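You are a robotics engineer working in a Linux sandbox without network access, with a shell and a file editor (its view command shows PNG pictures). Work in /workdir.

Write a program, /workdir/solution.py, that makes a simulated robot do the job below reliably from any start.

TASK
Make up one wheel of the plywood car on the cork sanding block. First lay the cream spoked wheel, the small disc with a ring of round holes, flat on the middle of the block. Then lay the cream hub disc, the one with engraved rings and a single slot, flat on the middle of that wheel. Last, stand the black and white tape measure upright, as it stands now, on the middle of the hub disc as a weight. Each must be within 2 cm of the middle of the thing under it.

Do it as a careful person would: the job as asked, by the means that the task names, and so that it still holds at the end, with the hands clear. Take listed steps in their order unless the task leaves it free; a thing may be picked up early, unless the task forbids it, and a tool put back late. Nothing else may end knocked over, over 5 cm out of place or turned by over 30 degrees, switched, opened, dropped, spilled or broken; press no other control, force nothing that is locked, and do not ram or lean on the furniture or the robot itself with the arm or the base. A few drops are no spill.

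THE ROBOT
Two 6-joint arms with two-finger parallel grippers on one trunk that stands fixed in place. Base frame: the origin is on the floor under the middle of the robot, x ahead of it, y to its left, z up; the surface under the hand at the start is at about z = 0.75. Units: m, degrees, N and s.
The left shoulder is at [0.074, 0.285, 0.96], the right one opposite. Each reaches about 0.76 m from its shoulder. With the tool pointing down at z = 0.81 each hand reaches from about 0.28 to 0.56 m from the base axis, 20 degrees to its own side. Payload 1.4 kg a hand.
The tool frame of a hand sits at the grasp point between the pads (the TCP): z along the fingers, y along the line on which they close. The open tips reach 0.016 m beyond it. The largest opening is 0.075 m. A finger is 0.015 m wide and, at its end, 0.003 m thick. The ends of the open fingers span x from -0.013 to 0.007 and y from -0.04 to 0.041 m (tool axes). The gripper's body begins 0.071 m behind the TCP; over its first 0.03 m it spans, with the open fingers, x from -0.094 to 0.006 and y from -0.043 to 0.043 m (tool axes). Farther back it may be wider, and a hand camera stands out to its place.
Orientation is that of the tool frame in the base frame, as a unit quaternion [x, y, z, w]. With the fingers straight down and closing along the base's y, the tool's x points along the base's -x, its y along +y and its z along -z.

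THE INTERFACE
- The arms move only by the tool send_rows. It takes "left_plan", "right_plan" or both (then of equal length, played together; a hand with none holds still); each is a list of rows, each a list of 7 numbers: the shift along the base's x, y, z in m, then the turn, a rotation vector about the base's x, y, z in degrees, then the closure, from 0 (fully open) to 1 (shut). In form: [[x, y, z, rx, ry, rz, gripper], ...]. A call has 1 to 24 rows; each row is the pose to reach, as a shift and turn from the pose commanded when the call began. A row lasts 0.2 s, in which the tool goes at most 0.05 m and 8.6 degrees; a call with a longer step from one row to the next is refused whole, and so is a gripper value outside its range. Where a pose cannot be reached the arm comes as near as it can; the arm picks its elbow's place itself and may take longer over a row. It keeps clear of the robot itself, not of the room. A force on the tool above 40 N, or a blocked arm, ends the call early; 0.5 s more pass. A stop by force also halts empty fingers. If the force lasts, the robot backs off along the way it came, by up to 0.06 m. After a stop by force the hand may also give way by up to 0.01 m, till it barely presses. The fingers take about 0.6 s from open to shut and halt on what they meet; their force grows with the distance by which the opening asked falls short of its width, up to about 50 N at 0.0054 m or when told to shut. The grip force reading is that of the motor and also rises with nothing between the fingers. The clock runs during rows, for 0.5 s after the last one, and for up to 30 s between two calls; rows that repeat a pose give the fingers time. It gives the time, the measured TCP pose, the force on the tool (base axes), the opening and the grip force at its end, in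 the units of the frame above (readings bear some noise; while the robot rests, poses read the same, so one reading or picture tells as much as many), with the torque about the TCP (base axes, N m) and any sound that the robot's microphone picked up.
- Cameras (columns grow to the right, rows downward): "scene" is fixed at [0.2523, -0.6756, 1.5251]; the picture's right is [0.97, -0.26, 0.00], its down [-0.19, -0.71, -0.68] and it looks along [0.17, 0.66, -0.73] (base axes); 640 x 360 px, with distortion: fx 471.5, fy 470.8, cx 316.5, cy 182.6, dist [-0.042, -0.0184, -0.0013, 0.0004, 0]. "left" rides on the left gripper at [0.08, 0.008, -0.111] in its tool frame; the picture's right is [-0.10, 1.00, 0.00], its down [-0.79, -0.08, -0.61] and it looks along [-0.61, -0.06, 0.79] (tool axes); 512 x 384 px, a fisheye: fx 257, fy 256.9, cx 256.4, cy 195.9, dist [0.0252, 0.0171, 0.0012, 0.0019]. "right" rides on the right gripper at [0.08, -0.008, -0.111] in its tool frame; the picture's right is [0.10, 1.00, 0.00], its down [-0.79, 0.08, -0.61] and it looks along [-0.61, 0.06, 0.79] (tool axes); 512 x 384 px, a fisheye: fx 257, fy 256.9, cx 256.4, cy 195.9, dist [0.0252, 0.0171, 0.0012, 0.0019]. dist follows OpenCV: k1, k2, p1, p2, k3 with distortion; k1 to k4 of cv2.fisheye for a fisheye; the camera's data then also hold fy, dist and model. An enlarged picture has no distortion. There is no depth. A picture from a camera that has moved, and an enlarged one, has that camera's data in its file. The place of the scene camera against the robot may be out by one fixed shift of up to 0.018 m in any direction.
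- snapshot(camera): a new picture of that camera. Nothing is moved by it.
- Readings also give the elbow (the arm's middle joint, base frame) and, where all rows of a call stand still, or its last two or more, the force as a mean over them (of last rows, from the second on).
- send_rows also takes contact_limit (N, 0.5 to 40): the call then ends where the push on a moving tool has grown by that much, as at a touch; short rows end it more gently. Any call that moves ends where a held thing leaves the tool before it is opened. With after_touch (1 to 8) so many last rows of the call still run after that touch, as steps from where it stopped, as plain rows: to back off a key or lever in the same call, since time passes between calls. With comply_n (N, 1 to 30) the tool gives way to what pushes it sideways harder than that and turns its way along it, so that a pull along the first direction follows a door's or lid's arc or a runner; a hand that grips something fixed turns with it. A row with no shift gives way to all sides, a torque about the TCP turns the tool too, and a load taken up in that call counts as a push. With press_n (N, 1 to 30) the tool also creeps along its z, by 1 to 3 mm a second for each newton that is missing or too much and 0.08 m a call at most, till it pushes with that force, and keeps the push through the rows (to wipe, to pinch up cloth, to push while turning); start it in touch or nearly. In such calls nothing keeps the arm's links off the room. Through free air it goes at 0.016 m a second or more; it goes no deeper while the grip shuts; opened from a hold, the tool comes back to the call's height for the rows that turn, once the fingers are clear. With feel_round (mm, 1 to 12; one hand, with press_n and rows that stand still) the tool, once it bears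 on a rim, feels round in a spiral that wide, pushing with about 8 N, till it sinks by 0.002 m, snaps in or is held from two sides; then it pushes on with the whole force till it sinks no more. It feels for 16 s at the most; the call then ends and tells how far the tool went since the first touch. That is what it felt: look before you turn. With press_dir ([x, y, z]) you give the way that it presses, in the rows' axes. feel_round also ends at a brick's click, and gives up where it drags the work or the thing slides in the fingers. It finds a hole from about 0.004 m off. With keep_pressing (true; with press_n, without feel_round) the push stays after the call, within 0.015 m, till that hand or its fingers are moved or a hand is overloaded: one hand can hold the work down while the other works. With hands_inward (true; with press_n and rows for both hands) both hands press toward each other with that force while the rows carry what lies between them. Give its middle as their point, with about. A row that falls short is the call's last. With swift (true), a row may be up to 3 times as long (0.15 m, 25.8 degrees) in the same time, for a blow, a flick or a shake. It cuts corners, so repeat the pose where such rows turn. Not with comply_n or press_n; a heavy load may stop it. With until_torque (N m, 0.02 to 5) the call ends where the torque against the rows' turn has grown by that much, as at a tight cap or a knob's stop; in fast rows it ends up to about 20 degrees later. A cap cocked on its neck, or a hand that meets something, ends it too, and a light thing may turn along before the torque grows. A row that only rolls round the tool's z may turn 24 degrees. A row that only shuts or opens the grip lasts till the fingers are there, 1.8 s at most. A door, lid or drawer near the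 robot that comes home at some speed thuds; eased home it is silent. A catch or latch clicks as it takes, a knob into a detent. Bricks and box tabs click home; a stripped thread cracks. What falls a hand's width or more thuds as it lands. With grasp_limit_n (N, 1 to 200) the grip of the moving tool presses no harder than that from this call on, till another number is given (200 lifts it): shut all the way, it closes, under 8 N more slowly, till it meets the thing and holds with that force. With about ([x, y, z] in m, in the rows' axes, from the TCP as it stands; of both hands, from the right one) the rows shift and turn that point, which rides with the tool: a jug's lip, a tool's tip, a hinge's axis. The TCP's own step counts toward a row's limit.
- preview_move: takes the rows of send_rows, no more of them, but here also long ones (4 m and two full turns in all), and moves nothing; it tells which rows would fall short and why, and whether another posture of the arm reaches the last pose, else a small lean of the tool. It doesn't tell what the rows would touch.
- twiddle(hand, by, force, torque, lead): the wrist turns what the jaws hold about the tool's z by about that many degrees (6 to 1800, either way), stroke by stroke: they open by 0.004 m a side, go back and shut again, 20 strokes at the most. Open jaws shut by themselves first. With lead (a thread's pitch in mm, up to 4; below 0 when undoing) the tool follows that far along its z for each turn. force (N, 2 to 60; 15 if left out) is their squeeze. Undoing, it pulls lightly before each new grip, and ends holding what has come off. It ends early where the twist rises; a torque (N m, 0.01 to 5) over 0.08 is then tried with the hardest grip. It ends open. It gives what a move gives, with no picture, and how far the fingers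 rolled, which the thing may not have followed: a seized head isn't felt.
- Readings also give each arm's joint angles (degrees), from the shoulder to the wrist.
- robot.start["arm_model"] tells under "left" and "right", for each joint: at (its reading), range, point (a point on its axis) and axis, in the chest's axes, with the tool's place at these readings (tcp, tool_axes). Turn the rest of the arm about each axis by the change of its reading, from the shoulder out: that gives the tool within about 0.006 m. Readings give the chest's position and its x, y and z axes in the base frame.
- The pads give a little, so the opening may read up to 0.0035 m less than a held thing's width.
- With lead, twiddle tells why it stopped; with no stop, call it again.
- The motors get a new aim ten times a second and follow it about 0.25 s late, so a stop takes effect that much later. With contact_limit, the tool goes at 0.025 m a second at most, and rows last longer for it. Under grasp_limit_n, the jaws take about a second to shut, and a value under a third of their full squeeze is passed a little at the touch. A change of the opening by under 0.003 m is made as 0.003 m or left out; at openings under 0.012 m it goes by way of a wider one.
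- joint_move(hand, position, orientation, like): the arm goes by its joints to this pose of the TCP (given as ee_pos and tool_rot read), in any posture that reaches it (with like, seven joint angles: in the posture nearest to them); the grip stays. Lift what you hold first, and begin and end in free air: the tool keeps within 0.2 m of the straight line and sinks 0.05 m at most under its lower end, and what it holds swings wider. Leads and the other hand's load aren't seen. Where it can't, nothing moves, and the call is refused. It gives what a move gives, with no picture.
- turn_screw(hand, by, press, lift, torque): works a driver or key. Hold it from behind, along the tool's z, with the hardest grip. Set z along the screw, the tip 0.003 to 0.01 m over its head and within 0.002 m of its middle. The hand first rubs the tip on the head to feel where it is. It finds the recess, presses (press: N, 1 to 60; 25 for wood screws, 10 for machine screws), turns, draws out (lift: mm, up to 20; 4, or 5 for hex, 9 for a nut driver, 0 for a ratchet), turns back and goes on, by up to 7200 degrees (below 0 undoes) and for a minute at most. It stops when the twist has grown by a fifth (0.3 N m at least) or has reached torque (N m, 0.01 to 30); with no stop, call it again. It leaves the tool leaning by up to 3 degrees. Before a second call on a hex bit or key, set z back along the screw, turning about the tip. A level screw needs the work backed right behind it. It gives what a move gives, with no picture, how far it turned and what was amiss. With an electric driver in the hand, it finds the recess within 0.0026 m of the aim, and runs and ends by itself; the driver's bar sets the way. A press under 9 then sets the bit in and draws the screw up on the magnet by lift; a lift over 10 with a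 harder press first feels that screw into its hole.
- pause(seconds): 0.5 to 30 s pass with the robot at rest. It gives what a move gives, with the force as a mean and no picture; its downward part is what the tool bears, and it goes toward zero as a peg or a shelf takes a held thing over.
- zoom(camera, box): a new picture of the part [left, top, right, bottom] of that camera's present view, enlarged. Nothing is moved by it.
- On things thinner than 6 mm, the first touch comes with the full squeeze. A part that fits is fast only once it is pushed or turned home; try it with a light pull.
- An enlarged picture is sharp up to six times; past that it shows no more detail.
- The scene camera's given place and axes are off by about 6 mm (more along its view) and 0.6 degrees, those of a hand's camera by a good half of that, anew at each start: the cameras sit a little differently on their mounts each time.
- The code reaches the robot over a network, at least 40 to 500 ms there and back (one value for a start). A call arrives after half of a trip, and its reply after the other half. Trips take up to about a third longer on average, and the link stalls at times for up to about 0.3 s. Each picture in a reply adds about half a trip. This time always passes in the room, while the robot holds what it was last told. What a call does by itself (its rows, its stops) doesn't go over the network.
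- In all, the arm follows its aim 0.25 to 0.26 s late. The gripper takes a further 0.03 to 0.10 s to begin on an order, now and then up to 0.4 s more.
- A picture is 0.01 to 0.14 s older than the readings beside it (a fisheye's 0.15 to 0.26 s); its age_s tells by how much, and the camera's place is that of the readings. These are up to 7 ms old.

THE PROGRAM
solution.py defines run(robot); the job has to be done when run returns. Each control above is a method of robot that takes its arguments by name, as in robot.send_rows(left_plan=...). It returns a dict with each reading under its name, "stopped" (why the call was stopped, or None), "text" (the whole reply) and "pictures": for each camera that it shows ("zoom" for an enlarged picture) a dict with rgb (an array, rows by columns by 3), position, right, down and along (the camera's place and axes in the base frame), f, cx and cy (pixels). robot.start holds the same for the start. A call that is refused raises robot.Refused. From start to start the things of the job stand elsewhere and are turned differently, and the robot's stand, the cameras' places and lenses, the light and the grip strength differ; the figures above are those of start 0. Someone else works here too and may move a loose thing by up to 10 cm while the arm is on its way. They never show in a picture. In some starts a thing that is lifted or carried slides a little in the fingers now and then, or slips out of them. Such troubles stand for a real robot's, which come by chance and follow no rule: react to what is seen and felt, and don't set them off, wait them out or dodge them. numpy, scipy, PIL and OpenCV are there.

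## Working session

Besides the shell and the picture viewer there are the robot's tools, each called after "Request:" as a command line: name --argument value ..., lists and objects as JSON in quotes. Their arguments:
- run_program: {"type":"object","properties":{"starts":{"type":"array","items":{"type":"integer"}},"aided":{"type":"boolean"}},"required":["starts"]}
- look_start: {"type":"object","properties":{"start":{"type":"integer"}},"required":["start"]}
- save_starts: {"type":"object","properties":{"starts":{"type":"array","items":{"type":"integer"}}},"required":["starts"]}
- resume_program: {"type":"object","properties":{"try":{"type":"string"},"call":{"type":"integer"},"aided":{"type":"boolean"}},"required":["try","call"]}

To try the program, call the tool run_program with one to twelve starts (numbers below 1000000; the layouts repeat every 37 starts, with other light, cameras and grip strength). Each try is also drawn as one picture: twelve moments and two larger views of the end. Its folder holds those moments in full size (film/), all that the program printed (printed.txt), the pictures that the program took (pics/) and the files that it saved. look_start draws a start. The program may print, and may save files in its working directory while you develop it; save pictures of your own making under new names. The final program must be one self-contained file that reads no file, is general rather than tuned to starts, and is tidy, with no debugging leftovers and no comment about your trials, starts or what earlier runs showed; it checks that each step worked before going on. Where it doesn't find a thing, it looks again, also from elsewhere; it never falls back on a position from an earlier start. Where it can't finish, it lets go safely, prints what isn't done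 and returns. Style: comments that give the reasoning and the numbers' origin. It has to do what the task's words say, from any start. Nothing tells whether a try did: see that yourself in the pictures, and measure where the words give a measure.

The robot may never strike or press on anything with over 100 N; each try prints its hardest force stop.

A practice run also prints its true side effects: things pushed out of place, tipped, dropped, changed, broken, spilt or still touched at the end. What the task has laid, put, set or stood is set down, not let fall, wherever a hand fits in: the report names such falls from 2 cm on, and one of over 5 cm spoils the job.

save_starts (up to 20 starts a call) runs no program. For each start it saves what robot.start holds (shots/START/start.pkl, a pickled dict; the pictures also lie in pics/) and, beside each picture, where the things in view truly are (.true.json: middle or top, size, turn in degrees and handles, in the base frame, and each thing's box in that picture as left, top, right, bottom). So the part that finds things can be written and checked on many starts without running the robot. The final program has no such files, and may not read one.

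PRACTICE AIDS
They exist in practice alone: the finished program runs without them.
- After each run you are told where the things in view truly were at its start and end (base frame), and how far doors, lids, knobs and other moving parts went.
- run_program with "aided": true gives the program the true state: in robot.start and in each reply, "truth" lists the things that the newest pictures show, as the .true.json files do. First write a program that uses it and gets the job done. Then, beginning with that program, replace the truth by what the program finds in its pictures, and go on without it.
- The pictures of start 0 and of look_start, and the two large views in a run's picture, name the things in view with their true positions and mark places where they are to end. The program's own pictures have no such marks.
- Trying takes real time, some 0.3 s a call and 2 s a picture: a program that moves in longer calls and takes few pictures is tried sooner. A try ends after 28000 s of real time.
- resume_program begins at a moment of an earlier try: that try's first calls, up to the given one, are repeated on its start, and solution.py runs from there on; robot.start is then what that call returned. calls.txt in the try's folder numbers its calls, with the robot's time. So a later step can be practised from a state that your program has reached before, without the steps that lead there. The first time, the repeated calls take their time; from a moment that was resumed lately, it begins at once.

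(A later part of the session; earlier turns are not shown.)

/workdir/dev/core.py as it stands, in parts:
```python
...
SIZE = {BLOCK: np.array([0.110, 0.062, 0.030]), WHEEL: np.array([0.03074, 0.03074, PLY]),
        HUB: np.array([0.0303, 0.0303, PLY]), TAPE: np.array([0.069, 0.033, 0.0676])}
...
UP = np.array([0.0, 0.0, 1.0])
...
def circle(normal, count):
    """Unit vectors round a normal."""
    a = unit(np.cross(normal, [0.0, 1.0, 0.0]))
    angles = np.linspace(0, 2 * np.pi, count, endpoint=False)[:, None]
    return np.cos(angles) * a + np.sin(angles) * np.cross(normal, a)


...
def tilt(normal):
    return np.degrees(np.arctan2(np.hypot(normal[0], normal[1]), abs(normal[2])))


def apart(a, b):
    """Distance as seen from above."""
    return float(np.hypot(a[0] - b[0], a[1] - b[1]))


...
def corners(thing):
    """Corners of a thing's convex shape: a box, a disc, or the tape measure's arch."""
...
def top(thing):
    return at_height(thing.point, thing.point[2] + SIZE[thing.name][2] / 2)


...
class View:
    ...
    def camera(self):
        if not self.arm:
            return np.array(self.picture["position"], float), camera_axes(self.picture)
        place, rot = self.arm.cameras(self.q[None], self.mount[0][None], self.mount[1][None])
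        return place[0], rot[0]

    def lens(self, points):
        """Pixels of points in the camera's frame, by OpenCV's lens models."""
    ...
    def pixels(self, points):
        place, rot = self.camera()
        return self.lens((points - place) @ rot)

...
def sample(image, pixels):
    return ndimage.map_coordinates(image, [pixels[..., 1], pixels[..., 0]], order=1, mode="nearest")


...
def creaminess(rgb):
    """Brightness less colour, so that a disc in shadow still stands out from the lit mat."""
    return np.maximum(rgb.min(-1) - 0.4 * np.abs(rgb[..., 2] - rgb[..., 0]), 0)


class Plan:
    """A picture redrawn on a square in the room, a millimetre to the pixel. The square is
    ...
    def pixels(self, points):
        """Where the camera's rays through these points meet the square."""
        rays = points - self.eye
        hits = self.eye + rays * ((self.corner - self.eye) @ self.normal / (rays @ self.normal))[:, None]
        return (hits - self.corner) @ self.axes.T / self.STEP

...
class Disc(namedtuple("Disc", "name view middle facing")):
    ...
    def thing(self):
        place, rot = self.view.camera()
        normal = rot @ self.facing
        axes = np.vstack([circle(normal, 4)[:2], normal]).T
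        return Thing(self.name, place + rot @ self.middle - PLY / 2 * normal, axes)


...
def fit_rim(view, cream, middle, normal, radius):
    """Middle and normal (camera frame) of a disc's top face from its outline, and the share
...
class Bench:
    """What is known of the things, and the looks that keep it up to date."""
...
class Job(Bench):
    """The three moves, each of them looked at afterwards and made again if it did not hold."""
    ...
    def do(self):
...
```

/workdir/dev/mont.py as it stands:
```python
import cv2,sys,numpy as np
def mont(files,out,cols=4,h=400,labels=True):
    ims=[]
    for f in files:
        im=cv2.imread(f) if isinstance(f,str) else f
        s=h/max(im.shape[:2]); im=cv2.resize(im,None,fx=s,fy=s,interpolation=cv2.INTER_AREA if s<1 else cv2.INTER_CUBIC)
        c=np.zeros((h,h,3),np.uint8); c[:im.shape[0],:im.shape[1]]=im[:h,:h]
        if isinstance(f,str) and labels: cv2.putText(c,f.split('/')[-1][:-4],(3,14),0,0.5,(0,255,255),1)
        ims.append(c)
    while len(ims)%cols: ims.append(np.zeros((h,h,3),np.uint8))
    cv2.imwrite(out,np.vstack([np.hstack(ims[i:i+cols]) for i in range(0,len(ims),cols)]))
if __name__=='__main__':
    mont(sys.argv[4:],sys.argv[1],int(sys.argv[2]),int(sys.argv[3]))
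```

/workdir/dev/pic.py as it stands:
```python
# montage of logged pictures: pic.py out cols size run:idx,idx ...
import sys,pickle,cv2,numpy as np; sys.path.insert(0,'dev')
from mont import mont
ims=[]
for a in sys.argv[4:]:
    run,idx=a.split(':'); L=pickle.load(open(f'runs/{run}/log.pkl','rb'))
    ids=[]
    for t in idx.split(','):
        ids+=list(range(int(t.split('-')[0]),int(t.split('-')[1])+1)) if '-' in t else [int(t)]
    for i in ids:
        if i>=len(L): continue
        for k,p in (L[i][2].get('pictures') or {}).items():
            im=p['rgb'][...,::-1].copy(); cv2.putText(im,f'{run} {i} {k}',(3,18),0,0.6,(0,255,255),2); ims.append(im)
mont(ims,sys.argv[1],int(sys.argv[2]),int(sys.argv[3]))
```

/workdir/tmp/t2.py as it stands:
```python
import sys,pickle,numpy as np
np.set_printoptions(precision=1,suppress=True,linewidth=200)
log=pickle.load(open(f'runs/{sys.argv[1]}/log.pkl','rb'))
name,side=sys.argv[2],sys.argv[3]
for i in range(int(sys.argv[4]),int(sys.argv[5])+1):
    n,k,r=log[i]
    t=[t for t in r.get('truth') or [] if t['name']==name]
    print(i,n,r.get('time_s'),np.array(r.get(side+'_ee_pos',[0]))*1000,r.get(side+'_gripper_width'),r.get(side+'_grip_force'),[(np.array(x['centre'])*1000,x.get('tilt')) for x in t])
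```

Request:
run_program --starts '[137,138,139,140,141,142,143,144,145,147]' --aided true

```text
start 137: the program ran to its end; ended at 316 s after 232 calls; force stops 0; side effects: none; picture: runs/017_start137/film.png
truly, at the start (base frame, m): spoked wheel middle [0.384, -0.127, 0.751], turned 135.0 degrees; sanding block middle [0.369, -0.007, 0.765], turned 12.0 degrees; hub disc middle [0.502, -0.043, 0.751], turned 80.0 degrees; tape measure middle [0.431, 0.1, 0.783], turned 0.0 degrees; side panel middle [0.585, 0.09, 0.807], turned 18.0 degrees; wing mirror middle [0.566, 0.189, 0.751], turned 40.0 degrees; windscreen frame middle [0.585, 0.118, 0.789], turned 108.0 degrees; side panel middle [0.58, 0.106, 0.757], turned 18.0 degrees; steering wheel middle [0.588, 0.104, 0.771], turned 108.0 degrees; steering column middle [0.598, 0.106, 0.771], turned 18.0 degrees; bulkhead middle [0.608, 0.098, 0.78], turned 108.0 degrees; dashboard middle [0.566, 0.041, 0.751], turned -109.0 degrees; spent plywood sheet middle [0.57, 0.325, 0.751], turned 7.0 degrees; console rib middle [0.59, 0.04, 0.751], turned -99.0 degrees; belly plate middle [0.622, 0.173, 0.751], turned -78.0 degrees; bonnet middle [0.628, 0.168, 0.76], turned -89.0 degrees
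truly, at the end (base frame, m): spoked wheel middle [0.371, -0.005, 0.781], turned 134.0 degrees; sanding block middle [0.369, -0.007, 0.765], turned 12.0 degrees; hub disc middle [0.37, -0.006, 0.784], turned 150.0 degrees; tape measure middle [0.37, -0.006, 0.819], turned 0.0 degrees; instruction sheet middle [0.525, 0.515, 0.75], its own corners [[0.415, 0.581, 0.75], [0.426, 0.434, 0.751], [0.635, 0.448, 0.75], [0.625, 0.596, 0.75]], 100% lying open; display base middle [0.505, -0.605, 0.756], turned -90.0 degrees; spent plywood sheet middle [0.57, 0.325, 0.751], turned 7.0 degrees; rear bumper middle [0.579, -0.35, 0.751], turned -90.0 degrees; front bumper middle [0.609, -0.41, 0.751], turned -90.0 degrees; axle bar middle [0.58, -0.25, 0.751], turned -90.0 degrees; wing mirror middle [0.566, 0.189, 0.751], turned 40.0 degrees
FAULT ('off', 'spoked wheel', [0.01, 0.01, 0])

start 138: the program ran to its end; ended at 317 s after 287 calls; force stops 0; side effects: none; picture: runs/017_start138/film.png
truly, at the start (base frame, m): spoked wheel middle [0.419, -0.281, 0.751], turned -133.0 degrees; sanding block middle [0.434, -0.117, 0.765], turned -90.0 degrees; hub disc middle [0.518, -0.055, 0.751], turned 174.0 degrees; tape measure middle [0.369, 0.081, 0.783], turned 0.0 degrees; axle bar middle [0.58, -0.3, 0.751], turned -90.0 degrees; floor plate middle [0.597, -0.149, 0.754], turned -123.0 degrees; seat side middle [0.592, -0.126, 0.751], turned -68.0 degrees; side panel middle [0.585, 0.04, 0.807], turned 18.0 degrees; nose panel middle [0.631, -0.3, 0.751], turned -90.0 degrees; wing mirror middle [0.605, -0.09, 0.751], turned -116.0 degrees; rear bumper middle [0.579, -0.4, 0.751], turned -90.0 degrees; windscreen frame middle [0.585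, 0.068, 0.789], turned 108.0 degrees; wing mirror middle [0.566, 0.139, 0.751], turned 40.0 degrees; side panel middle [0.58, 0.056, 0.757], turned 18.0 degrees; steering wheel middle [0.588, 0.054, 0.771], turned 108.0 degrees; dashboard middle [0.566, -0.009, 0.751], turned -109.0 degrees
truly, at the end (base frame, m): spoked wheel middle [0.433, -0.117, 0.781], turned -140.0 degrees; sanding block middle [0.435, -0.12, 0.765], turned -89.0 degrees; hub disc middle [0.432, -0.117, 0.784], turned 164.0 degrees; tape measure middle [0.427, -0.117, 0.819], turned 0.0 degrees; rear bumper middle [0.579, -0.4, 0.751], turned -90.0 degrees; axle bar middle [0.58, -0.3, 0.751], turned -90.0 degrees; display base middle [0.505, -0.655, 0.756], turned -90.0 degrees; front bumper middle [0.609, -0.46, 0.751], turned -90.0 degrees; spent plywood sheet middle [0.57, 0.275, 0.751], turned 7.0 degrees; wood chip middle [0.478, -0.126, 0.751], turned -102.0 degrees; nose panel middle [0.631, -0.3, 0.751], turned -90.0 degrees
FAULT ('off', 'hub disc', [0.009, 0.009, 0])

start 139: the program ran to its end; ended at 298 s after 234 calls; force stops 0; side effects: none; picture: runs/017_start139/film.png
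truly, at the start (base frame, m): spoked wheel middle [0.501, -0.093, 0.751], turned 135.0 degrees; sanding block middle [0.373, 0.095, 0.765], turned -167.0 degrees; hub disc middle [0.402, -0.001, 0.751], turned 98.0 degrees; tape measure middle [0.49, 0.254, 0.783], turned 0.0 degrees; display base middle [0.505, -0.555, 0.756], turned -90.0 degrees; side panel middle [0.585, 0.14, 0.807], turned 18.0 degrees; windscreen frame middle [0.585, 0.168, 0.789], turned 108.0 degrees; steering wheel middle [0.588, 0.154, 0.771], turned 108.0 degrees; side panel middle [0.58, 0.156, 0.757], turned 18.0 degrees; front bumper middle [0.609, -0.36, 0.751], turned -90.0 degrees; rear bumper middle [0.579, -0.3, 0.751], turned -90.0 degrees; bulkhead middle [0.608, 0.148, 0.78], turned 108.0 degrees; dashboard middle [0.566, 0.091, 0.751], turned -109.0 degrees; console rib middle [0.59, 0.09, 0.751], turned -99.0 degrees; tin of beeswax middle [0.68, -0.52, 0.762], turned -90.0 degrees; spent plywood sheet middle [0.57, 0.375, 0.751], turned 7.0 degrees
truly, at the end (base frame, m): spoked wheel middle [0.367, 0.089, 0.781], turned 129.0 degrees; sanding block middle [0.374, 0.094, 0.765], turned -167.0 degrees; hub disc middle [0.366, 0.09, 0.784], turned 93.0 degrees; tape measure middle [0.365, 0.09, 0.819], turned 0.0 degrees; display base middle [0.505, -0.555, 0.756], turned -90.0 degrees; instruction sheet middle [0.525, 0.565, 0.75], its own corners [[0.415, 0.631, 0.75], [0.426, 0.484, 0.751], [0.635, 0.498, 0.75], [0.625, 0.646, 0.75]], 100% lying open; spent plywood sheet middle [0.57, 0.375, 0.751], turned 7.0 degrees; rear bumper middle [0.579, -0.3, 0.751], turned -90.0 degrees; wing mirror middle [0.566, 0.239, 0.751], turned 40.0 degrees; front bumper middle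 [0.609, -0.36, 0.751], turned -90.0 degrees; windscreen frame middle [0.585, 0.168, 0.789], turned 108.0 degrees; axle bar middle [0.58, -0.2, 0.751], turned -90.0 degrees; side panel middle [0.585, 0.14, 0.807], turned 18.0 degrees; side panel middle [0.58, 0.156, 0.757], turned 18.0 degrees; belly plate middle [0.622, 0.223, 0.751], turned -78.0 degrees; boot lid middle [0.629, 0.229, 0.757], turned -74.0 degrees
FAULT ('off', 'hub disc', [0.0, 0.021, 0])

start 140: the program ran to its end; ended at 227 s after 179 calls; force stops 0; side effects: none; picture: runs/017_start140/film.png
truly, at the start (base frame, m): spoked wheel middle [0.509, -0.077, 0.751], turned -63.0 degrees; sanding block middle [0.409, -0.045, 0.765], turned -130.0 degrees; hub disc middle [0.531, -0.147, 0.751], turned -38.0 degrees; tape measure middle [0.428, 0.047, 0.783], turned 0.0 degrees; axle bar middle [0.58, -0.25, 0.751], turned -90.0 degrees; floor plate middle [0.597, -0.099, 0.754], turned -123.0 degrees; seat side middle [0.592, -0.076, 0.751], turned -68.0 degrees; rear bumper middle [0.579, -0.35, 0.751], turned -90.0 degrees; nose panel middle [0.631, -0.25, 0.751], turned -90.0 degrees; wing mirror middle [0.605, -0.04, 0.751], turned -116.0 degrees; dashboard middle [0.566, 0.041, 0.751], turned -109.0 degrees; cross brace middle [0.649, -0.059, 0.753], turned -105.0 degrees; cross strip middle [0.659, -0.055, 0.758], turned -108.0 degrees; seat side middle [0.64, -0.032, 0.751], turned -135.0 degrees; axle bar middle [0.624, -0.002, 0.751], turned -102.0 degrees; console rib middle [0.59, 0.04, 0.751], turned -99.0 degrees
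truly, at the end (base frame, m): spoked wheel middle [0.407, -0.047, 0.781], turned 7.0 degrees; sanding block middle [0.409, -0.045, 0.765], turned -130.0 degrees; hub disc middle [0.407, -0.046, 0.784], turned 2.0 degrees; tape measure middle [0.42, -0.047, 0.819], turned 0.0 degrees; display base middle [0.505, -0.605, 0.756], turned -90.0 degrees; rear bumper middle [0.579, -0.35, 0.751], turned -90.0 degrees; spent plywood sheet middle [0.57, 0.325, 0.751], turned 7.0 degrees; front bumper middle [0.609, -0.41, 0.751], turned -90.0 degrees; axle bar middle [0.58, -0.25, 0.751], turned -90.0 degrees; wing mirror middle [0.566, 0.189, 0.751], turned 40.0 degrees; nose panel middle [0.631, -0.25, 0.751], turned -90.0 degrees
FAULT ('off', 'tape measure', [0.014, 0.0, 0])

start 141: the program ran to its end; ended at 295 s after 269 calls; force stops 0; side effects: none; picture: runs/017_start141/film.png
truly, at the start (base frame, m): spoked wheel middle [0.522, -0.254, 0.751], turned 147.0 degrees; sanding block middle [0.404, -0.013, 0.765], turned -83.0 degrees; hub disc middle [0.489, 0.016, 0.751], turned 121.0 degrees; tape measure middle [0.379, 0.222, 0.783], turned 0.0 degrees; side panel middle [0.585, 0.09, 0.807], turned 18.0 degrees; windscreen frame middle [0.585, 0.118, 0.789], turned 108.0 degrees; dashboard middle [0.566, 0.041, 0.751], turned -109.0 degrees; side panel middle [0.58, 0.106, 0.757], turned 18.0 degrees; steering wheel middle [0.588, 0.104, 0.771], turned 108.0 degrees; bulkhead middle [0.608, 0.098, 0.78], turned 108.0 degrees; console rib middle [0.59, 0.04, 0.751], turned -99.0 degrees; belly plate middle [0.622, 0.173, 0.751], turned -78.0 degrees; bonnet middle [0.628, 0.168, 0.76], turned -89.0 degrees; boot lid middle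 [0.629, 0.179, 0.757], turned -74.0 degrees; wing mirror middle [0.605, -0.04, 0.751], turned -116.0 degrees; axle bar middle [0.624, -0.002, 0.751], turned -102.0 degrees
truly, at the end (base frame, m): spoked wheel middle [0.408, -0.014, 0.781], turned 168.0 degrees; sanding block middle [0.408, -0.017, 0.765], turned -83.0 degrees; hub disc middle [0.405, -0.016, 0.784], turned 108.0 degrees; tape measure middle [0.403, -0.014, 0.819], turned 0.0 degrees; display base middle [0.505, -0.605, 0.756], turned -90.0 degrees; spent plywood sheet middle [0.57, 0.325, 0.751], turned 7.0 degrees; rear bumper middle [0.579, -0.35, 0.751], turned -90.0 degrees; front bumper middle [0.609, -0.41, 0.751], turned -90.0 degrees; axle bar middle [0.58, -0.25, 0.751], turned -90.0 degrees; wing mirror middle [0.566, 0.189, 0.751], turned 40.0 degrees; nose panel middle [0.631, -0.25, 0.751], turned -90.0 degrees
FAULT ('demote', 'hub disc', [1])

start 142: the program ran to its end; ended at 242 s after 202 calls; force stops 0; side effects: none; picture: runs/017_start142/film.png
truly, at the start (base frame, m): spoked wheel middle [0.37, -0.297, 0.751], turned -143.0 degrees; sanding block middle [0.389, -0.028, 0.765], turned -135.0 degrees; hub disc middle [0.491, -0.197, 0.751], turned -66.0 degrees; tape measure middle [0.449, 0.185, 0.783], turned 0.0 degrees; axle bar middle [0.58, -0.3, 0.751], turned -90.0 degrees; rear bumper middle [0.579, -0.4, 0.751], turned -90.0 degrees; side panel middle [0.585, 0.04, 0.807], turned 18.0 degrees; nose panel middle [0.631, -0.3, 0.751], turned -90.0 degrees; windscreen frame middle [0.585, 0.068, 0.789], turned 108.0 degrees; floor plate middle [0.597, -0.149, 0.754], turned -123.0 degrees; wing mirror middle [0.566, 0.139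, 0.751], turned 40.0 degrees; side panel middle [0.58, 0.056, 0.757], turned 18.0 degrees; steering wheel middle [0.588, 0.054, 0.771], turned 108.0 degrees; seat side middle [0.592, -0.126, 0.751], turned -68.0 degrees; dashboard middle [0.566, -0.009, 0.751], turned -109.0 degrees; steering column middle [0.598, 0.056, 0.771], turned 18.0 degrees
truly, at the end (base frame, m): spoked wheel middle [0.387, -0.024, 0.781], turned -143.0 degrees; sanding block middle [0.387, -0.024, 0.765], turned -135.0 degrees; hub disc middle [0.388, -0.023, 0.784], turned -31.0 degrees; tape measure middle [0.387, -0.022, 0.819], turned 1.0 degrees; rear bumper middle [0.579, -0.4, 0.751], turned -90.0 degrees; display base middle [0.505, -0.655, 0.756], turned -90.0 degrees; axle bar middle [0.58, -0.3, 0.751], turned -90.0 degrees; spent plywood sheet middle [0.57, 0.275, 0.751], turned 7.0 degrees; front bumper middle [0.609, -0.46, 0.751], turned -90.0 degrees; nose panel middle [0.631, -0.3, 0.751], turned -90.0 degrees
FAULT ('moved', 'hub disc', [0.0, 0.05, 0])
Trouble: the hub disc is no longer under the hand

start 143: the program ran to its end; ended at 257 s after 235 calls; force stops 0; side effects: none; picture: runs/017_start143/film.png
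truly, at the start (base frame, m): spoked wheel middle [0.412, -0.184, 0.751], turned -165.0 degrees; sanding block middle [0.394, 0.013, 0.765], turned -87.0 degrees; hub disc middle [0.48, 0.019, 0.751], turned 53.0 degrees; tape measure middle [0.502, 0.231, 0.783], turned 0.0 degrees; side panel middle [0.585, 0.09, 0.807], turned 18.0 degrees; windscreen frame middle [0.585, 0.118, 0.789], turned 108.0 degrees; wing mirror middle [0.566, 0.189, 0.751], turned 40.0 degrees; side panel middle [0.58, 0.106, 0.757], turned 18.0 degrees; steering wheel middle [0.588, 0.104, 0.771], turned 108.0 degrees; steering column middle [0.598, 0.106, 0.771], turned 18.0 degrees; bulkhead middle [0.608, 0.098, 0.78], turned 108.0 degrees; dashboard middle [0.566, 0.041, 0.751], turned -109.0 degrees; console rib middle [0.59, 0.04, 0.751], turned -99.0 degrees; axle bar middle [0.58, -0.25, 0.751], turned -90.0 degrees; belly plate middle [0.622, 0.173, 0.751], turned -78.0 degrees; bonnet middle [0.628, 0.168, 0.76], turned -89.0 degrees
truly, at the end (base frame, m): spoked wheel middle [0.393, 0.014, 0.781], turned -165.0 degrees; sanding block middle [0.394, 0.013, 0.765], turned -87.0 degrees; hub disc middle [0.392, 0.013, 0.784], turned 54.0 degrees; tape measure middle [0.394, 0.013, 0.819], turned 0.0 degrees; instruction sheet middle [0.525, 0.515, 0.75], its own corners [[0.415, 0.581, 0.75], [0.426, 0.434, 0.751], [0.635, 0.448, 0.75], [0.625, 0.596, 0.75]], 100% lying open; display base middle [0.505, -0.605, 0.756], turned -90.0 degrees; rear bumper middle [0.579, -0.35, 0.751], turned -90.0 degrees; spent plywood sheet middle [0.57, 0.325, 0.751], turned 7.0 degrees; front bumper middle [0.609, -0.41, 0.751], turned -90.0 degrees; axle bar middle [0.58, -0.25,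 0.751], turned -90.0 degrees; wing mirror middle [0.566, 0.189, 0.751], turned 40.0 degrees; nose panel middle [0.631, -0.25, 0.751], turned -90.0 degrees
FAULT ('moved', 'tape measure', [-0.06, 0.03, 0])
Trouble: the spoked wheel is no longer where it was
Trouble: the tape measure has been moved

start 144: the program ran to its end; ended at 293 s after 231 calls; force stops 0; side effects: none; picture: runs/017_start144/film.png
truly, at the start (base frame, m): spoked wheel middle [0.56, -0.156, 0.751], turned 177.0 degrees; sanding block middle [0.369, -0.062, 0.765], turned -49.0 degrees; hub disc middle [0.507, -0.118, 0.751], turned -26.0 degrees; tape measure middle [0.444, 0.039, 0.783], turned 0.0 degrees; side panel middle [0.585, 0.09, 0.807], turned 18.0 degrees; dashboard middle [0.566, 0.041, 0.751], turned -109.0 degrees; windscreen frame middle [0.585, 0.118, 0.789], turned 108.0 degrees; side panel middle [0.58, 0.106, 0.757], turned 18.0 degrees; steering wheel middle [0.588, 0.104, 0.771], turned 108.0 degrees; console rib middle [0.59, 0.04, 0.751], turned -99.0 degrees; wing mirror middle [0.566, 0.189, 0.751], turned 40.0 degrees; bulkhead middle [0.608, 0.098, 0.78], turned 108.0 degrees; axle bar middle [0.58, -0.25, 0.751], turned -90.0 degrees; wing mirror middle [0.605, -0.04, 0.751], turned -116.0 degrees; seat side middle [0.592, -0.076, 0.751], turned -68.0 degrees; belly plate middle [0.622, 0.173, 0.751], turned -78.0 degrees
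truly, at the end (base frame, m): spoked wheel middle [0.37, -0.069, 0.781], turned 177.0 degrees; sanding block middle [0.369, -0.062, 0.765], turned -49.0 degrees; hub disc middle [0.368, -0.07, 0.784], turned -60.0 degrees; tape measure middle [0.366, -0.068, 0.819], turned 0.0 degrees; instruction sheet middle [0.525, 0.515, 0.75], its own corners [[0.415, 0.581, 0.75], [0.426, 0.434, 0.751], [0.635, 0.448, 0.75], [0.625, 0.596, 0.75]], 100% lying open; display base middle [0.505, -0.605, 0.756], turned -90.0 degrees; rear bumper middle [0.579, -0.35, 0.751], turned -90.0 degrees; spent plywood sheet middle [0.57, 0.325, 0.751], turned 7.0 degrees; front bumper middle [0.609, -0.41, 0.751], turned -90.0 degrees; axle bar middle [0.58, -0.25, 0.751], turned -90.0 degrees; wing mirror middle [0.566, 0.189, 0.751], turned 40.0 degrees; nose panel middle [0.631, -0.25, 0.751], turned -90.0 degrees
FAULT ('block', 'hub disc', [0.0, -0.08, 0])
Trouble: the right arm stopped in row 7 (right hand): the held thing left the tool; the commanded pose is now the measured one

start 145: the program ran to its end; ended at 257 s after 221 calls; force stops 0; side effects: none; picture: runs/017_start145/film.png
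truly, at the start (base frame, m): spoked wheel middle [0.437, -0.096, 0.751], turned -43.0 degrees; sanding block middle [0.388, 0.003, 0.765], turned 158.0 degrees; hub disc middle [0.529, -0.033, 0.751], turned -138.0 degrees; tape measure middle [0.423, 0.182, 0.783], turned 0.0 degrees; side panel middle [0.585, 0.09, 0.807], turned 18.0 degrees; seat side middle [0.592, -0.076, 0.751], turned -68.0 degrees; floor plate middle [0.597, -0.099, 0.754], turned -123.0 degrees; dashboard middle [0.566, 0.041, 0.751], turned -109.0 degrees; windscreen frame middle [0.585, 0.118, 0.789], turned 108.0 degrees; wing mirror middle [0.605, -0.04, 0.751], turned -116.0 degrees; steering wheel middle [0.588, 0.104, 0.771], turned 108.0 degrees; side panel middle [0.58, 0.106, 0.757], turned 18.0 degrees; console rib middle [0.59, 0.04, 0.751], turned -99.0 degrees; wing mirror middle [0.566, 0.189, 0.751], turned 40.0 degrees; axle bar middle [0.58, -0.25, 0.751], turned -90.0 degrees; steering column middle [0.598, 0.106, 0.771], turned 18.0 degrees
truly, at the end (base frame, m): spoked wheel middle [0.388, 0.003, 0.781], turned -43.0 degrees; sanding block middle [0.388, 0.003, 0.765], turned 158.0 degrees; hub disc middle [0.39, 0.006, 0.784], turned -155.0 degrees; tape measure middle [0.393, 0.008, 0.819], turned 0.0 degrees; instruction sheet middle [0.525, 0.515, 0.75], its own corners [[0.415, 0.581, 0.75], [0.426, 0.434, 0.751], [0.635, 0.448, 0.75], [0.625, 0.596, 0.75]], 100% lying open; display base middle [0.505, -0.605, 0.756], turned -90.0 degrees; rear bumper middle [0.579, -0.35, 0.751], turned -90.0 degrees; spent plywood sheet middle [0.57, 0.325, 0.751], turned 7.0 degrees; front bumper middle [0.609, -0.41, 0.751], turned -90.0 degrees; axle bar middle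 [0.58, -0.25, 0.751], turned -90.0 degrees; wing mirror middle [0.566, 0.189, 0.751], turned 40.0 degrees; nose panel middle [0.631, -0.25, 0.751], turned -90.0 degrees
FAULT ('block', 'tape measure', [-0.04, -0.06, 0])
Trouble: the hub disc is no longer where it was

start 147: the program ran to its end; ended at 283 s after 202 calls; force stops 0; side effects: none; picture: runs/017_start147/film.png
truly, at the start (base frame, m): spoked wheel middle [0.372, -0.261, 0.751], turned -81.0 degrees; sanding block middle [0.37, -0.074, 0.765], turned 54.0 degrees; hub disc middle [0.465, -0.022, 0.751], turned 39.0 degrees; tape measure middle [0.383, 0.103, 0.783], turned 0.0 degrees; side panel middle [0.585, 0.09, 0.807], turned 18.0 degrees; dashboard middle [0.566, 0.041, 0.751], turned -109.0 degrees; windscreen frame middle [0.585, 0.118, 0.789], turned 108.0 degrees; side panel middle [0.58, 0.106, 0.757], turned 18.0 degrees; axle bar middle [0.58, -0.25, 0.751], turned -90.0 degrees; steering wheel middle [0.588, 0.104, 0.771], turned 108.0 degrees; floor plate middle [0.597, -0.099, 0.754], turned -123.0 degrees; console rib middle [0.59, 0.04, 0.751], turned -99.0 degrees; seat side middle [0.592, -0.076, 0.751], turned -68.0 degrees; bulkhead middle [0.608, 0.098, 0.78], turned 108.0 degrees; rear bumper middle [0.579, -0.35, 0.751], turned -90.0 degrees; nose panel middle [0.631, -0.25, 0.751], turned -90.0 degrees
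truly, at the end (base frame, m): spoked wheel middle [0.371, -0.074, 0.781], turned -81.0 degrees; sanding block middle [0.37, -0.074, 0.765], turned 54.0 degrees; hub disc middle [0.372, -0.077, 0.784], turned 34.0 degrees; tape measure middle [0.373, -0.077, 0.819], turned -1.0 degrees; instruction sheet middle [0.525, 0.515, 0.75], its own corners [[0.415, 0.581, 0.75], [0.426, 0.434, 0.751], [0.635, 0.448, 0.75], [0.625, 0.596, 0.75]], 100% lying open; display base middle [0.505, -0.605, 0.756], turned -90.0 degrees; rear bumper middle [0.579, -0.35, 0.751], turned -90.0 degrees; spent plywood sheet middle [0.57, 0.325, 0.751], turned 7.0 degrees; front bumper middle [0.609, -0.41, 0.751], turned -90.0 degrees; axle bar middle [0.58, -0.25, 0.751], turned -90.0 degrees; wing mirror middle [0.566, 0.189, 0.751], turned 40.0 degrees; nose panel middle [0.631, -0.25, 0.751], turned -90.0 degrees
FAULT ('drop', 'tape measure', [0.0, 0.1, 0.0])
Trouble: the tape measure has slipped out of the fingers
```

```bash
cd /workdir && python dev/events.py 017; for s in 138 141 143 145; do echo == $s; grep "STEP\|review\|Trouble\|FAULT\|touch\|disc on disc" runs/017_start$s/out.txt | cut -c1-110; done; grep -B8 "wheel is no" runs/017_start143/out.txt | cut -c1-150
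```

```text
017_start137 
017_start138 108-109 hub disc [ 1. -2.  1.] 2d; 222-223 sanding block [ 1. -2.  0.] 1d
017_start139 
017_start140 
017_start141 68-69 spoked wheel [0. 2. 1.] 1d; 190-191 sanding block [ 4. -4.  0.] 0d
017_start142 76-77 sanding block [-2.  4.  0.] 0d
017_start143 
017_start144 123-124 hub disc [-2. -1.  0.] 1d; 125 STOP stopped in row 7 (right hand): the held thing left the tool; the commanded pose 
017_start145 108-109 hub disc [4. 1. 0.] 6d
017_start147 
== 138
[40] STEP spoked wheel arm costs [inf 1.1] t 49.9
[48]  review 0 [0. 0. 0.] tilt 0.0 cream 0
[63]   touch miss along, across, up [-0.1 -0.3 -0.6] tool [ 0.9  0.3 13.9] roll -0.03 F [1.3, -1.0, 6.2]
[81]  review 1 [-3.1  1.7 16.2] tilt 0.2 cream 46
[81] STEP hub disc arm costs [5.  8.4] t 97.2
[88]  review 1 [-1.7  0.2 16.1] tilt 0.1 cream 65
[108]   touch miss along, across, up [-0.1 -1.4 -0.4] tool [ 4.   1.4 15. ] roll -0.17 F [-2.3, 1.6, 2.7]
[115] FAULT fires ('off', 'hub disc', [0.009, 0.009, 0])
[131] disc on disc [ 438.5 -114.3  786. ] 0.22 [ 438.5 -114.3  786. ]
[135]  review 2 [ 5.8  9.5 19.5] tilt 0.0 cream 237
[135] STEP hub disc arm costs [7.3 0.1] t 158.2
[141] disc on disc [ 437.8 -108.3  785.9] 0.06 [ 437.7 -108.4  786. ]
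[149] disc on disc [ 439.3 -110.2  786.1] 0.66 [ 439.3 -110.1  786. ]
[158] disc on disc [ 438.8 -108.2  785.4] 0.3 [ 438.2 -108.1  786. ]
[162]  review 2 [ 5.9  8.4 19.5] tilt 0.0 cream 293
[166] disc on disc [ 438.2 -110.   786.1] 0.24 [ 438.3 -110.   786. ]
[171] disc on disc [ 438.1 -109.6  786.2] 0.18 [ 438.2 -109.6  786. ]
[180]   touch miss along, across, up [-0.5 -0.5 -3.3] tool [ 0.5  0.5 11.2] roll -0.07 F [-1.3, 0.5, 2.8]
[198] disc on disc [ 425.7 -112.3  786.1] 0.55 [ 425.8 -112.3  786. ]
[202]  review 2 [-8.1  9.3 19.5] tilt 0.0 cream 51
[202] STEP hub disc arm costs [7.3 4. ] t 224.5
[206] disc on disc [ 424.8 -110.2  785.5] 0.53 [ 424.6 -110.3  786. ]
[211] disc on disc [ 424.8 -111.7  785.5] 0.31 [ 424.6 -111.8  786. ]
[222]   touch miss along, across, up [ 0.2 -0.7 -3.4] tool [ 1.2  0.7 11.1] roll -0.03 F [-1.0, -1.0, 2.9]
[243] disc on disc [ 430.9 -117.8  787.1] 0.33 [ 431.4 -117.5  786. ]
[247]  review 2 [-2.3  3.9 19.5] tilt 0.0 cream 54
[247] STEP tape measure arm costs [20.2  1.8] t 268.2
[268] disc on disc [ 430.  -118.2  786.5] 0.35 [ 430.3 -118.4  786. ]
[286]  review 3 [-8.   3.  54.8] tilt 0.0 cream 30
== 141
[42] STEP spoked wheel arm costs [inf 0.7] t 49.9
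[48]  review 0 [0. 0. 0.] tilt 0.0 cream 0
[68]   touch miss along, across, up [ 1.  -0.2 -0.7] tool [ 2.   0.2 13.8] roll 0.07 F [4.1, -0.4, 3.4]
[91]  review 1 [-1.2  1.4 17.5] tilt 0.5 cream 89
[91] STEP hub disc arm costs [3.4 8.5] t 105.6
[100]  review 1 [ 0.7 -0.2 16.2] tilt 0.2 cream 48
[125]   touch miss along, across, up [-0.5  0.5 -1.3] tool [ 1.5 -0.5 14. ] roll 0.22 F [-6.2, 4.4, 2.6]
[144] disc on disc [404.1 -19.7 785.5] 0.22 [403.9 -19.6 786. ]
[148]  review 2 [ 0.6 -2.4 19.5] tilt 0.0 cream 64
[148] FAULT fires ('demote', 'hub disc', [1])
[148] STEP hub disc arm costs [4. 0.] t 164.4
[153] disc on disc [407.2 -18.4 785.9] 0.52 [407.2 -18.5 786. ]
[161] disc on disc [408.2 -20.1 787.5] 0.9 [408.3 -19.  786. ]
[169] disc on disc [409.  -19.1 786.6] 0.31 [409.6 -19.1 786. ]
[172]  review 2 [ 0.2 -1.4 19.5] tilt 0.0 cream 198
[176] disc on disc [408.6 -20.2 785.6] 0.58 [408.5 -20.3 786. ]
[181] disc on disc [408.6 -19.7 786.4] 0.55 [408.7 -19.6 786. ]
[190]   touch miss along, across, up [-0.6  0.3 -2.7] tool [ 0.4 -0.3 11.8] roll -0.37 F [-1.2, -1.6, 2.4]
[211] disc on disc [408.9 -20.8 793.7] 5.25 [411.5 -18.2 786. ]
[214]  review 2 [-0.5  4.  19.5] tilt 0.0 cream 90
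[214] STEP tape measure arm costs [29.1  inf] t 229.7
[219] disc on disc [405.2 -22.8 785.4] 0.52 [405.  -22.6 786. ]
[223]  review 2 [-0.5  1.1 19.5] tilt 0.0 cream 56
[244] disc on disc [402.  -21.1 784.3] 0.3 [401.3 -20.1 786. ]
[267]  review 3 [-4.7  2.7 54.8] tilt 0.0 cream 32
== 143
[40] STEP spoked wheel arm costs [22.1  0.1] t 50.9
[48]  review 0 [0. 0. 0.] tilt 0.0 cream 0
Trouble: the spoked wheel is no longer where it was
[74] STEP spoked wheel arm costs [14.1  4. ] t 74.0
[82]  review 0 [0. 0. 0.] tilt 0.0 cream 0
[96]   touch miss along, across, up [ 0.7 -0.5 -0.5] tool [ 1.7  0.5 14. ] roll -0.05 F [-2.6, -1.0, 6.5]
[114]  review 1 [-0.8  0.9 20.4] tilt 0.8 cream 24
[114] STEP hub disc arm costs [1.3 3.8] t 121.2
[122]  review 1 [ 1.6 -0.7 16.2] tilt 0.1 cream 71
[148]   touch miss along, across, up [ 0.3 -0.6 -1.7] tool [ 1.8  0.6 13.2] roll -0.08 F [-5.1, 3.6, 2.6]
[171] disc on disc [391.    8.7 785.5] 0.46 [390.9   8.8 786. ]
[175]  review 2 [-0.2 -1.1 19.5] tilt 0.0 cream 54
[175] STEP tape measure arm costs [10.6  inf] t 186.2
[178] FAULT fires ('moved', 'tape measure', [-0.06, 0.03, 0])
Trouble: the tape measure has been moved
[183] STEP tape measure arm costs [15.4  inf] t 199.1
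[187] disc on disc [389.5   6.5 785.3] 0.34 [389.3   6.8 786. ]
[191]  review 2 [-0.2 -1.  19.5] tilt 0.0 cream 58
[211] disc on disc [389.3   5.8 784.7] 0.1 [388.7   6.7 786. ]
[234]  review 3 [-0.2 -1.1 54.8] tilt 0.0 cream 46
== 145
[41] STEP spoked wheel arm costs [2.7 1. ] t 51.6
[46]  review 0 [0. 0. 0.] tilt 0.0 cream 0
[67]   touch miss along, across, up [ 0.4 -0.  -0.3] tool [ 1.4  0.  14.2] roll 0.1 F [-3.6, -0.9, 4.2]
[88]  review 1 [ 0.3  0.9 17.2] tilt 0.2 cream 1
[88] STEP hub disc arm costs [13.2  7.7] t 104.3
[108]   touch miss along, across, up [-0.6  0.3  0.5] tool [ 4.  -0.2 16. ] roll -0.22 F [-3.8, -0.9, 4.5]
[125] disc on disc [393.5  -0.1 785.9] 0.09 [393.4  -0.1 786. ]
[129]  review 2 [ 3.3  4.1 19.5] tilt 0.0 cream 3
[129] STEP tape measure arm costs [26.6  inf] t 148.8
[134] disc on disc [387.9  -4.8 784.2] 0.42 [387.4  -4.2 786. ]
[138]  review 2 [ 3.4  1.8 19.5] tilt 0.0 cream 59
[151] FAULT fires ('block', 'tape measure', [-0.04, -0.06, 0])
Trouble: the hub disc is no longer where it was
[169] STEP tape measure arm costs [7.7 inf] t 200.2
[173] disc on disc [388.   -4.7 784.6] 0.48 [387.6  -4.2 786. ]
[177]  review 2 [ 3.7  1.7 19.5] tilt 0.0 cream 48
[196] disc on disc [389.8  -5.1 782.8] 0.48 [387.9  -3.  786. ]
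[219]  review 3 [ 4.3  5.6 54.8] tilt 0.0 cream 77
[40] STEP spoked wheel arm costs [22.1  0.1] t 50.9
[43] solid right sanding block [391.8  17.  765. ] 92 0.9
[44] disc right spoked wheel raw [480.1  24.7 752.9] 0.49 cal [480.2  22.8 753. ] 0.28 True
[48]  review 0 [0. 0. 0.] tilt 0.0 cream 0
[51] solid right sanding block [393.2  16.5 765. ] 91 0.9
[59] solid right sanding block [394.   18.3 765. ] 92 0.87
[67] solid right sanding block [393.3  18.  765. ] 91 0.9
[67] solid right tape measure [511.2 242.3 783.8] -3 0.54
Trouble: the spoked wheel is no longer where it was
```

```bash
cd /workdir && python dev/pic.py tmp/a.png 4 400 017_start143:43,44 017_start141:168,169,210,211 017_start138:197,198; sed -n '/^\[180/,/^\[202/p' runs/017_start138/out.txt | cut -c1-150; python tmp/t2.py 017_start138 "hub disc" right 180 198 | cut -c1-120 | grep -v pause
```

```text
[180]   touch miss along, across, up [-0.5 -0.5 -3.3] tool [ 0.5  0.5 11.2] roll -0.07 F [-1.3, 0.5, 2.8]
[181]   width 0.0294
[181]  put [ 433.8 -119.   799. ] 20 0.0
[181]   routes [1.  2.  2.1 3.1 3.9 4.9]
[183]   held hub disc moved [-0.2 -0.6 -0.3] at [ 436.3 -108.8  801.1] tilt 0.9 0.0294 False
[186] solid right sanding block [ 432.  -117.5  765. ] 89 0.73
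[186] solid right tape measure [371.6  83.  783.8] -4 0.54
[187] disc right spoked wheel raw [ 425.3 -112.2  783.5] 0.2 cal [ 425.  -112.3  783.4] 0.15 True
[188]   held hub disc moved [-0.4 -0.1  0.3] at [412.9 -68.  801.1] tilt 0.4 0.0294 False
[192]   release miss [-0.4  0.5  1.9] F [-0.1, -0.1, 1.4]
[197] solid right sanding block [ 433.9 -121.5  765. ] 89 0.76
[197] solid right tape measure [375.1  80.3 783.8] -5 0.49
[198] disc on disc [ 425.7 -112.3  786.1] 0.55 [ 425.8 -112.3  786. ]
[202]  review 2 [-8.1  9.3 19.5] tilt 0.0 cream 51
180 zoom None [0] None None [(array([ 438., -108.,  784.]), 0)]
181 send_rows 206.6 [ 441.2 -109.3  796.3] 0.0294 6.2 [(array([ 438., -108.,  784.]), 0)]
182 send_rows 208.1 [ 439.7 -108.7  813.1] 0.0294 6.3 [(array([ 437., -108.,  800.]), 1)]
183 zoom None [0] None None [(array([ 437., -108.,  800.]), 1)]
184 send_rows 210.2 [417.  -68.3 812.9] 0.0294 6.5 [(array([414., -68., 800.]), 1)]
186 snapshot None [0] None None [(array([414., -68., 800.]), 1)]
187 zoom None [0] None None [(array([414., -68., 800.]), 1)]
188 zoom None [0] None None [(array([414., -68., 800.]), 1)]
189 send_rows 214.3 [ 427.5 -111.9  810.6] 0.0294 6.2 [(array([ 424., -110.,  798.]), 1)]
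190 send_rows 215.5 [ 428.2 -112.2  806.8] 0.0294 6.3 [(array([ 424., -110.,  794.]), 1)]
191 send_rows 216.5 [ 429.5 -111.3  807.8] 0.0294 6.2 [(array([ 426., -110.,  795.]), 1)]
192 send_rows 218.1 [ 428.6 -111.6  802. ] 0.0294 6.6 [(array([ 425., -110.,  790.]), 1)]
193 send_rows 219.5 [ 427.4 -112.3  799.5] 0.0384 0.0 [(array([ 425., -110.,  784.]), 0)]
194 send_rows 222.1 [ 426.2 -113.2  886.6] 0.0384 0.1 [(array([ 425., -110.,  784.]), 0)]
195 send_rows 223.4 [ 419.9 -123.7  888.2] 0.075 0.0 [(array([ 425., -110.,  784.]), 0)]
197 snapshot None [0] None None [(array([ 425., -110.,  784.]), 0)]
198 zoom None [0] None None [(array([ 425., -110.,  784.]), 0)]
```

View /workdir/tmp/a.png

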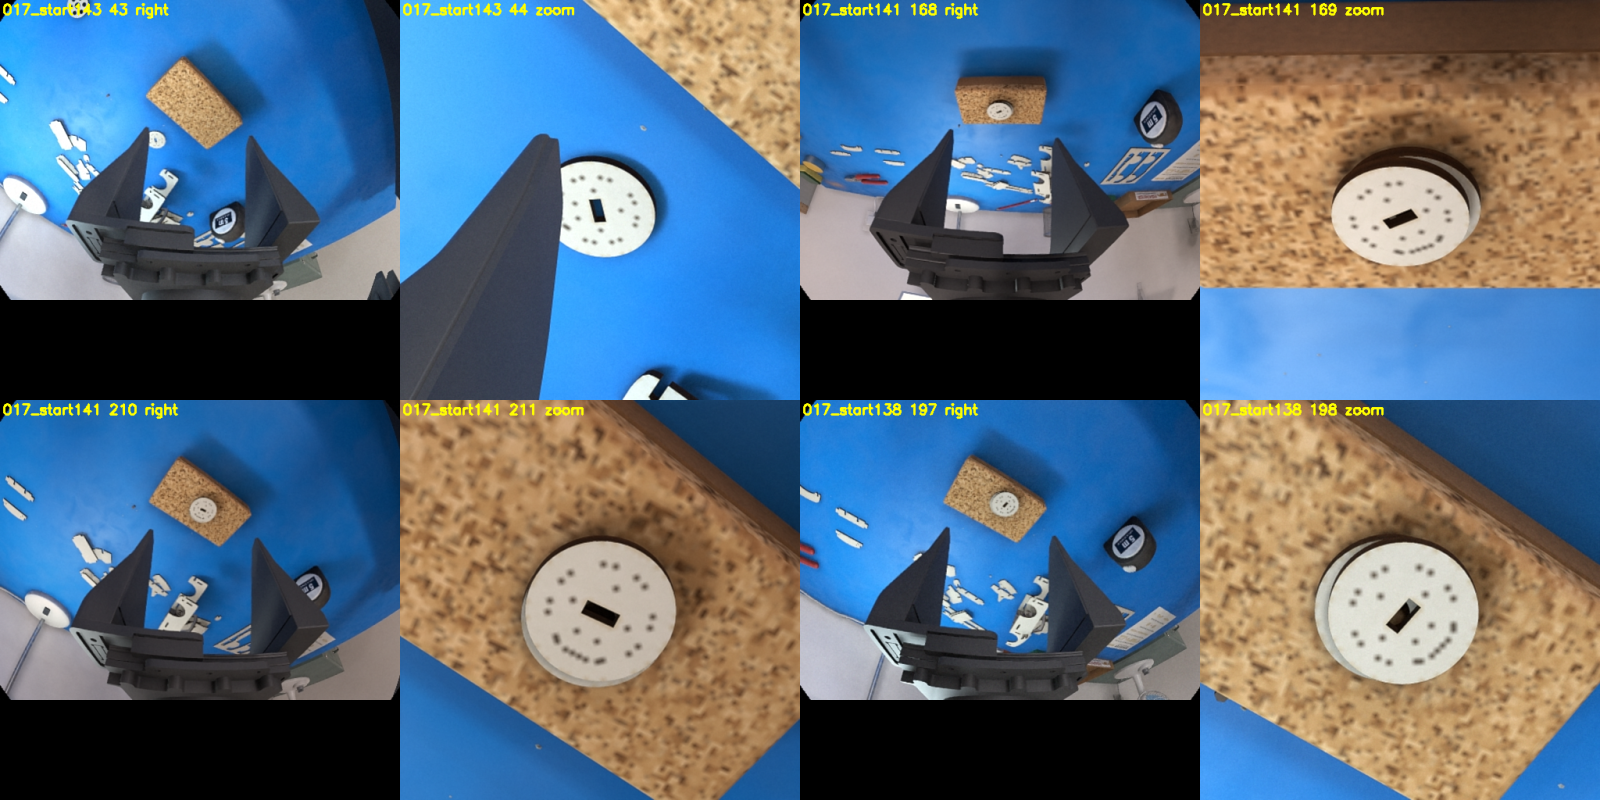

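```bash
cd /workdir && cp dev/core.py dev/core017.py && cat > dev/replay.py <<'E'
"""Replay a logged run through a given build, with hooks."""
import pickle
class End(BaseException): pass
class Replay:
    class Refused(Exception): pass
    def __init__(s, d):
        s.log = pickle.load(open(d + "/log.pkl", "rb")); s.start = s.log[0][2]; s.i = 0
    def __getattr__(s, n):
        def g(**k):
            s.i += 1
            if s.i >= len(s.log) or s.log[s.i][0] != n: raise End(f"diverged at {s.i}/{len(s.log)}")
            return s.log[s.i][2]
        return g
    def truth(s, name):
        for j in range(min(s.i, len(s.log) - 1), -1, -1):
            for t in s.log[j][2].get("truth") or []:
                if t["name"] == name: return t
E
cat > tmp/rp.py <<'E'
import sys,glob,pickle,io,contextlib; sys.path.insert(0,'dev')
from multiprocessing import Pool
import numpy as np, cv2
import core017 as c
from replay import *
def one(d):
    R=Replay(d); rec=dict(disc=[],cream=[],solid=[])
    c.DBG=lambda *a:None
    o_rd,o_bc,o_ss=c.read_disc,c.Bench.bare_cream,c.Bench.spot_solid
    def rd(view,point,r):
        place,rot=view.camera(); cream=cv2.GaussianBlur(c.creaminess(view.rgb),(0,0),0.8); radius=c.SIZE[c.WHEEL][0]/2
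        guess=(point-place)@rot*radius/r
        m,f,sup=c.fit_rim(view,cream,guess,c.UP@rot,radius)
        res=o_rd(view,point,r)
        if sup>=.55:
            sp=c.circle(f,72); prof=[c.sample(cream,view.lens(m+s*radius*sp)) for s in(.9,.65,.05)]
            p=place+rot@m
            tr=[(np.linalg.norm(np.array(R.truth(n)['centre'])-p)-(0.002 if n==c.HUB else 0),n) for n in c.DISCS if R.truth(n)]
            rec['disc'].append((d,R.i,min(tr),res and res.name,sup,m[2]/guess[2],c.tilt(rot@f),prof))
        return res
    def bc(s,view,thing):
        plan=c.Plan(view,c.top(s.things[c.BLOCK]),0.04); v=o_bc(s,view,thing)
        if thing.name!=c.BLOCK:
            rec['cream'].append((d,R.i,thing.name,v*1e6,plan.rgb,plan.known,plan.pixels(c.corners(thing)),plan.pixels(c.corners(s.things[c.BLOCK])),c.apart(R.truth(c.WHEEL)['centre'],R.truth(c.HUB)['centre'])))
        return v
    c.read_disc,c.Bench.bare_cream=rd,bc
    try:
        with contextlib.redirect_stdout(io.StringIO()): c.Job(R).do()
    except End as e: pass
    c.read_disc,c.Bench.bare_cream=o_rd,o_bc
    return d,R.i,len(R.log),rec
if __name__=='__main__':
    with Pool(4) as p: res=p.map(one,sorted(glob.glob('runs/01[567]_*')))
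    print([(r[0][5:],r[1],r[2]) for r in res if r[1]<r[2]-1])
    pickle.dump(res,open('tmp/rp.pkl','wb'))
E
nproc; time OMP_NUM_THREADS=1 python tmp/rp.py
```

```text
2
[('017_start139', 133, 235), ('017_start140', 172, 180), ('017_start141', 150, 270), ('017_start142', 101, 203), ('017_start143', 183, 236), ('017_start144', 138, 232), ('017_start145', 158, 222), ('017_start147', 148, 203)]
real	4m1.667s
user	7m35.198s
sys	0m5.212s
```

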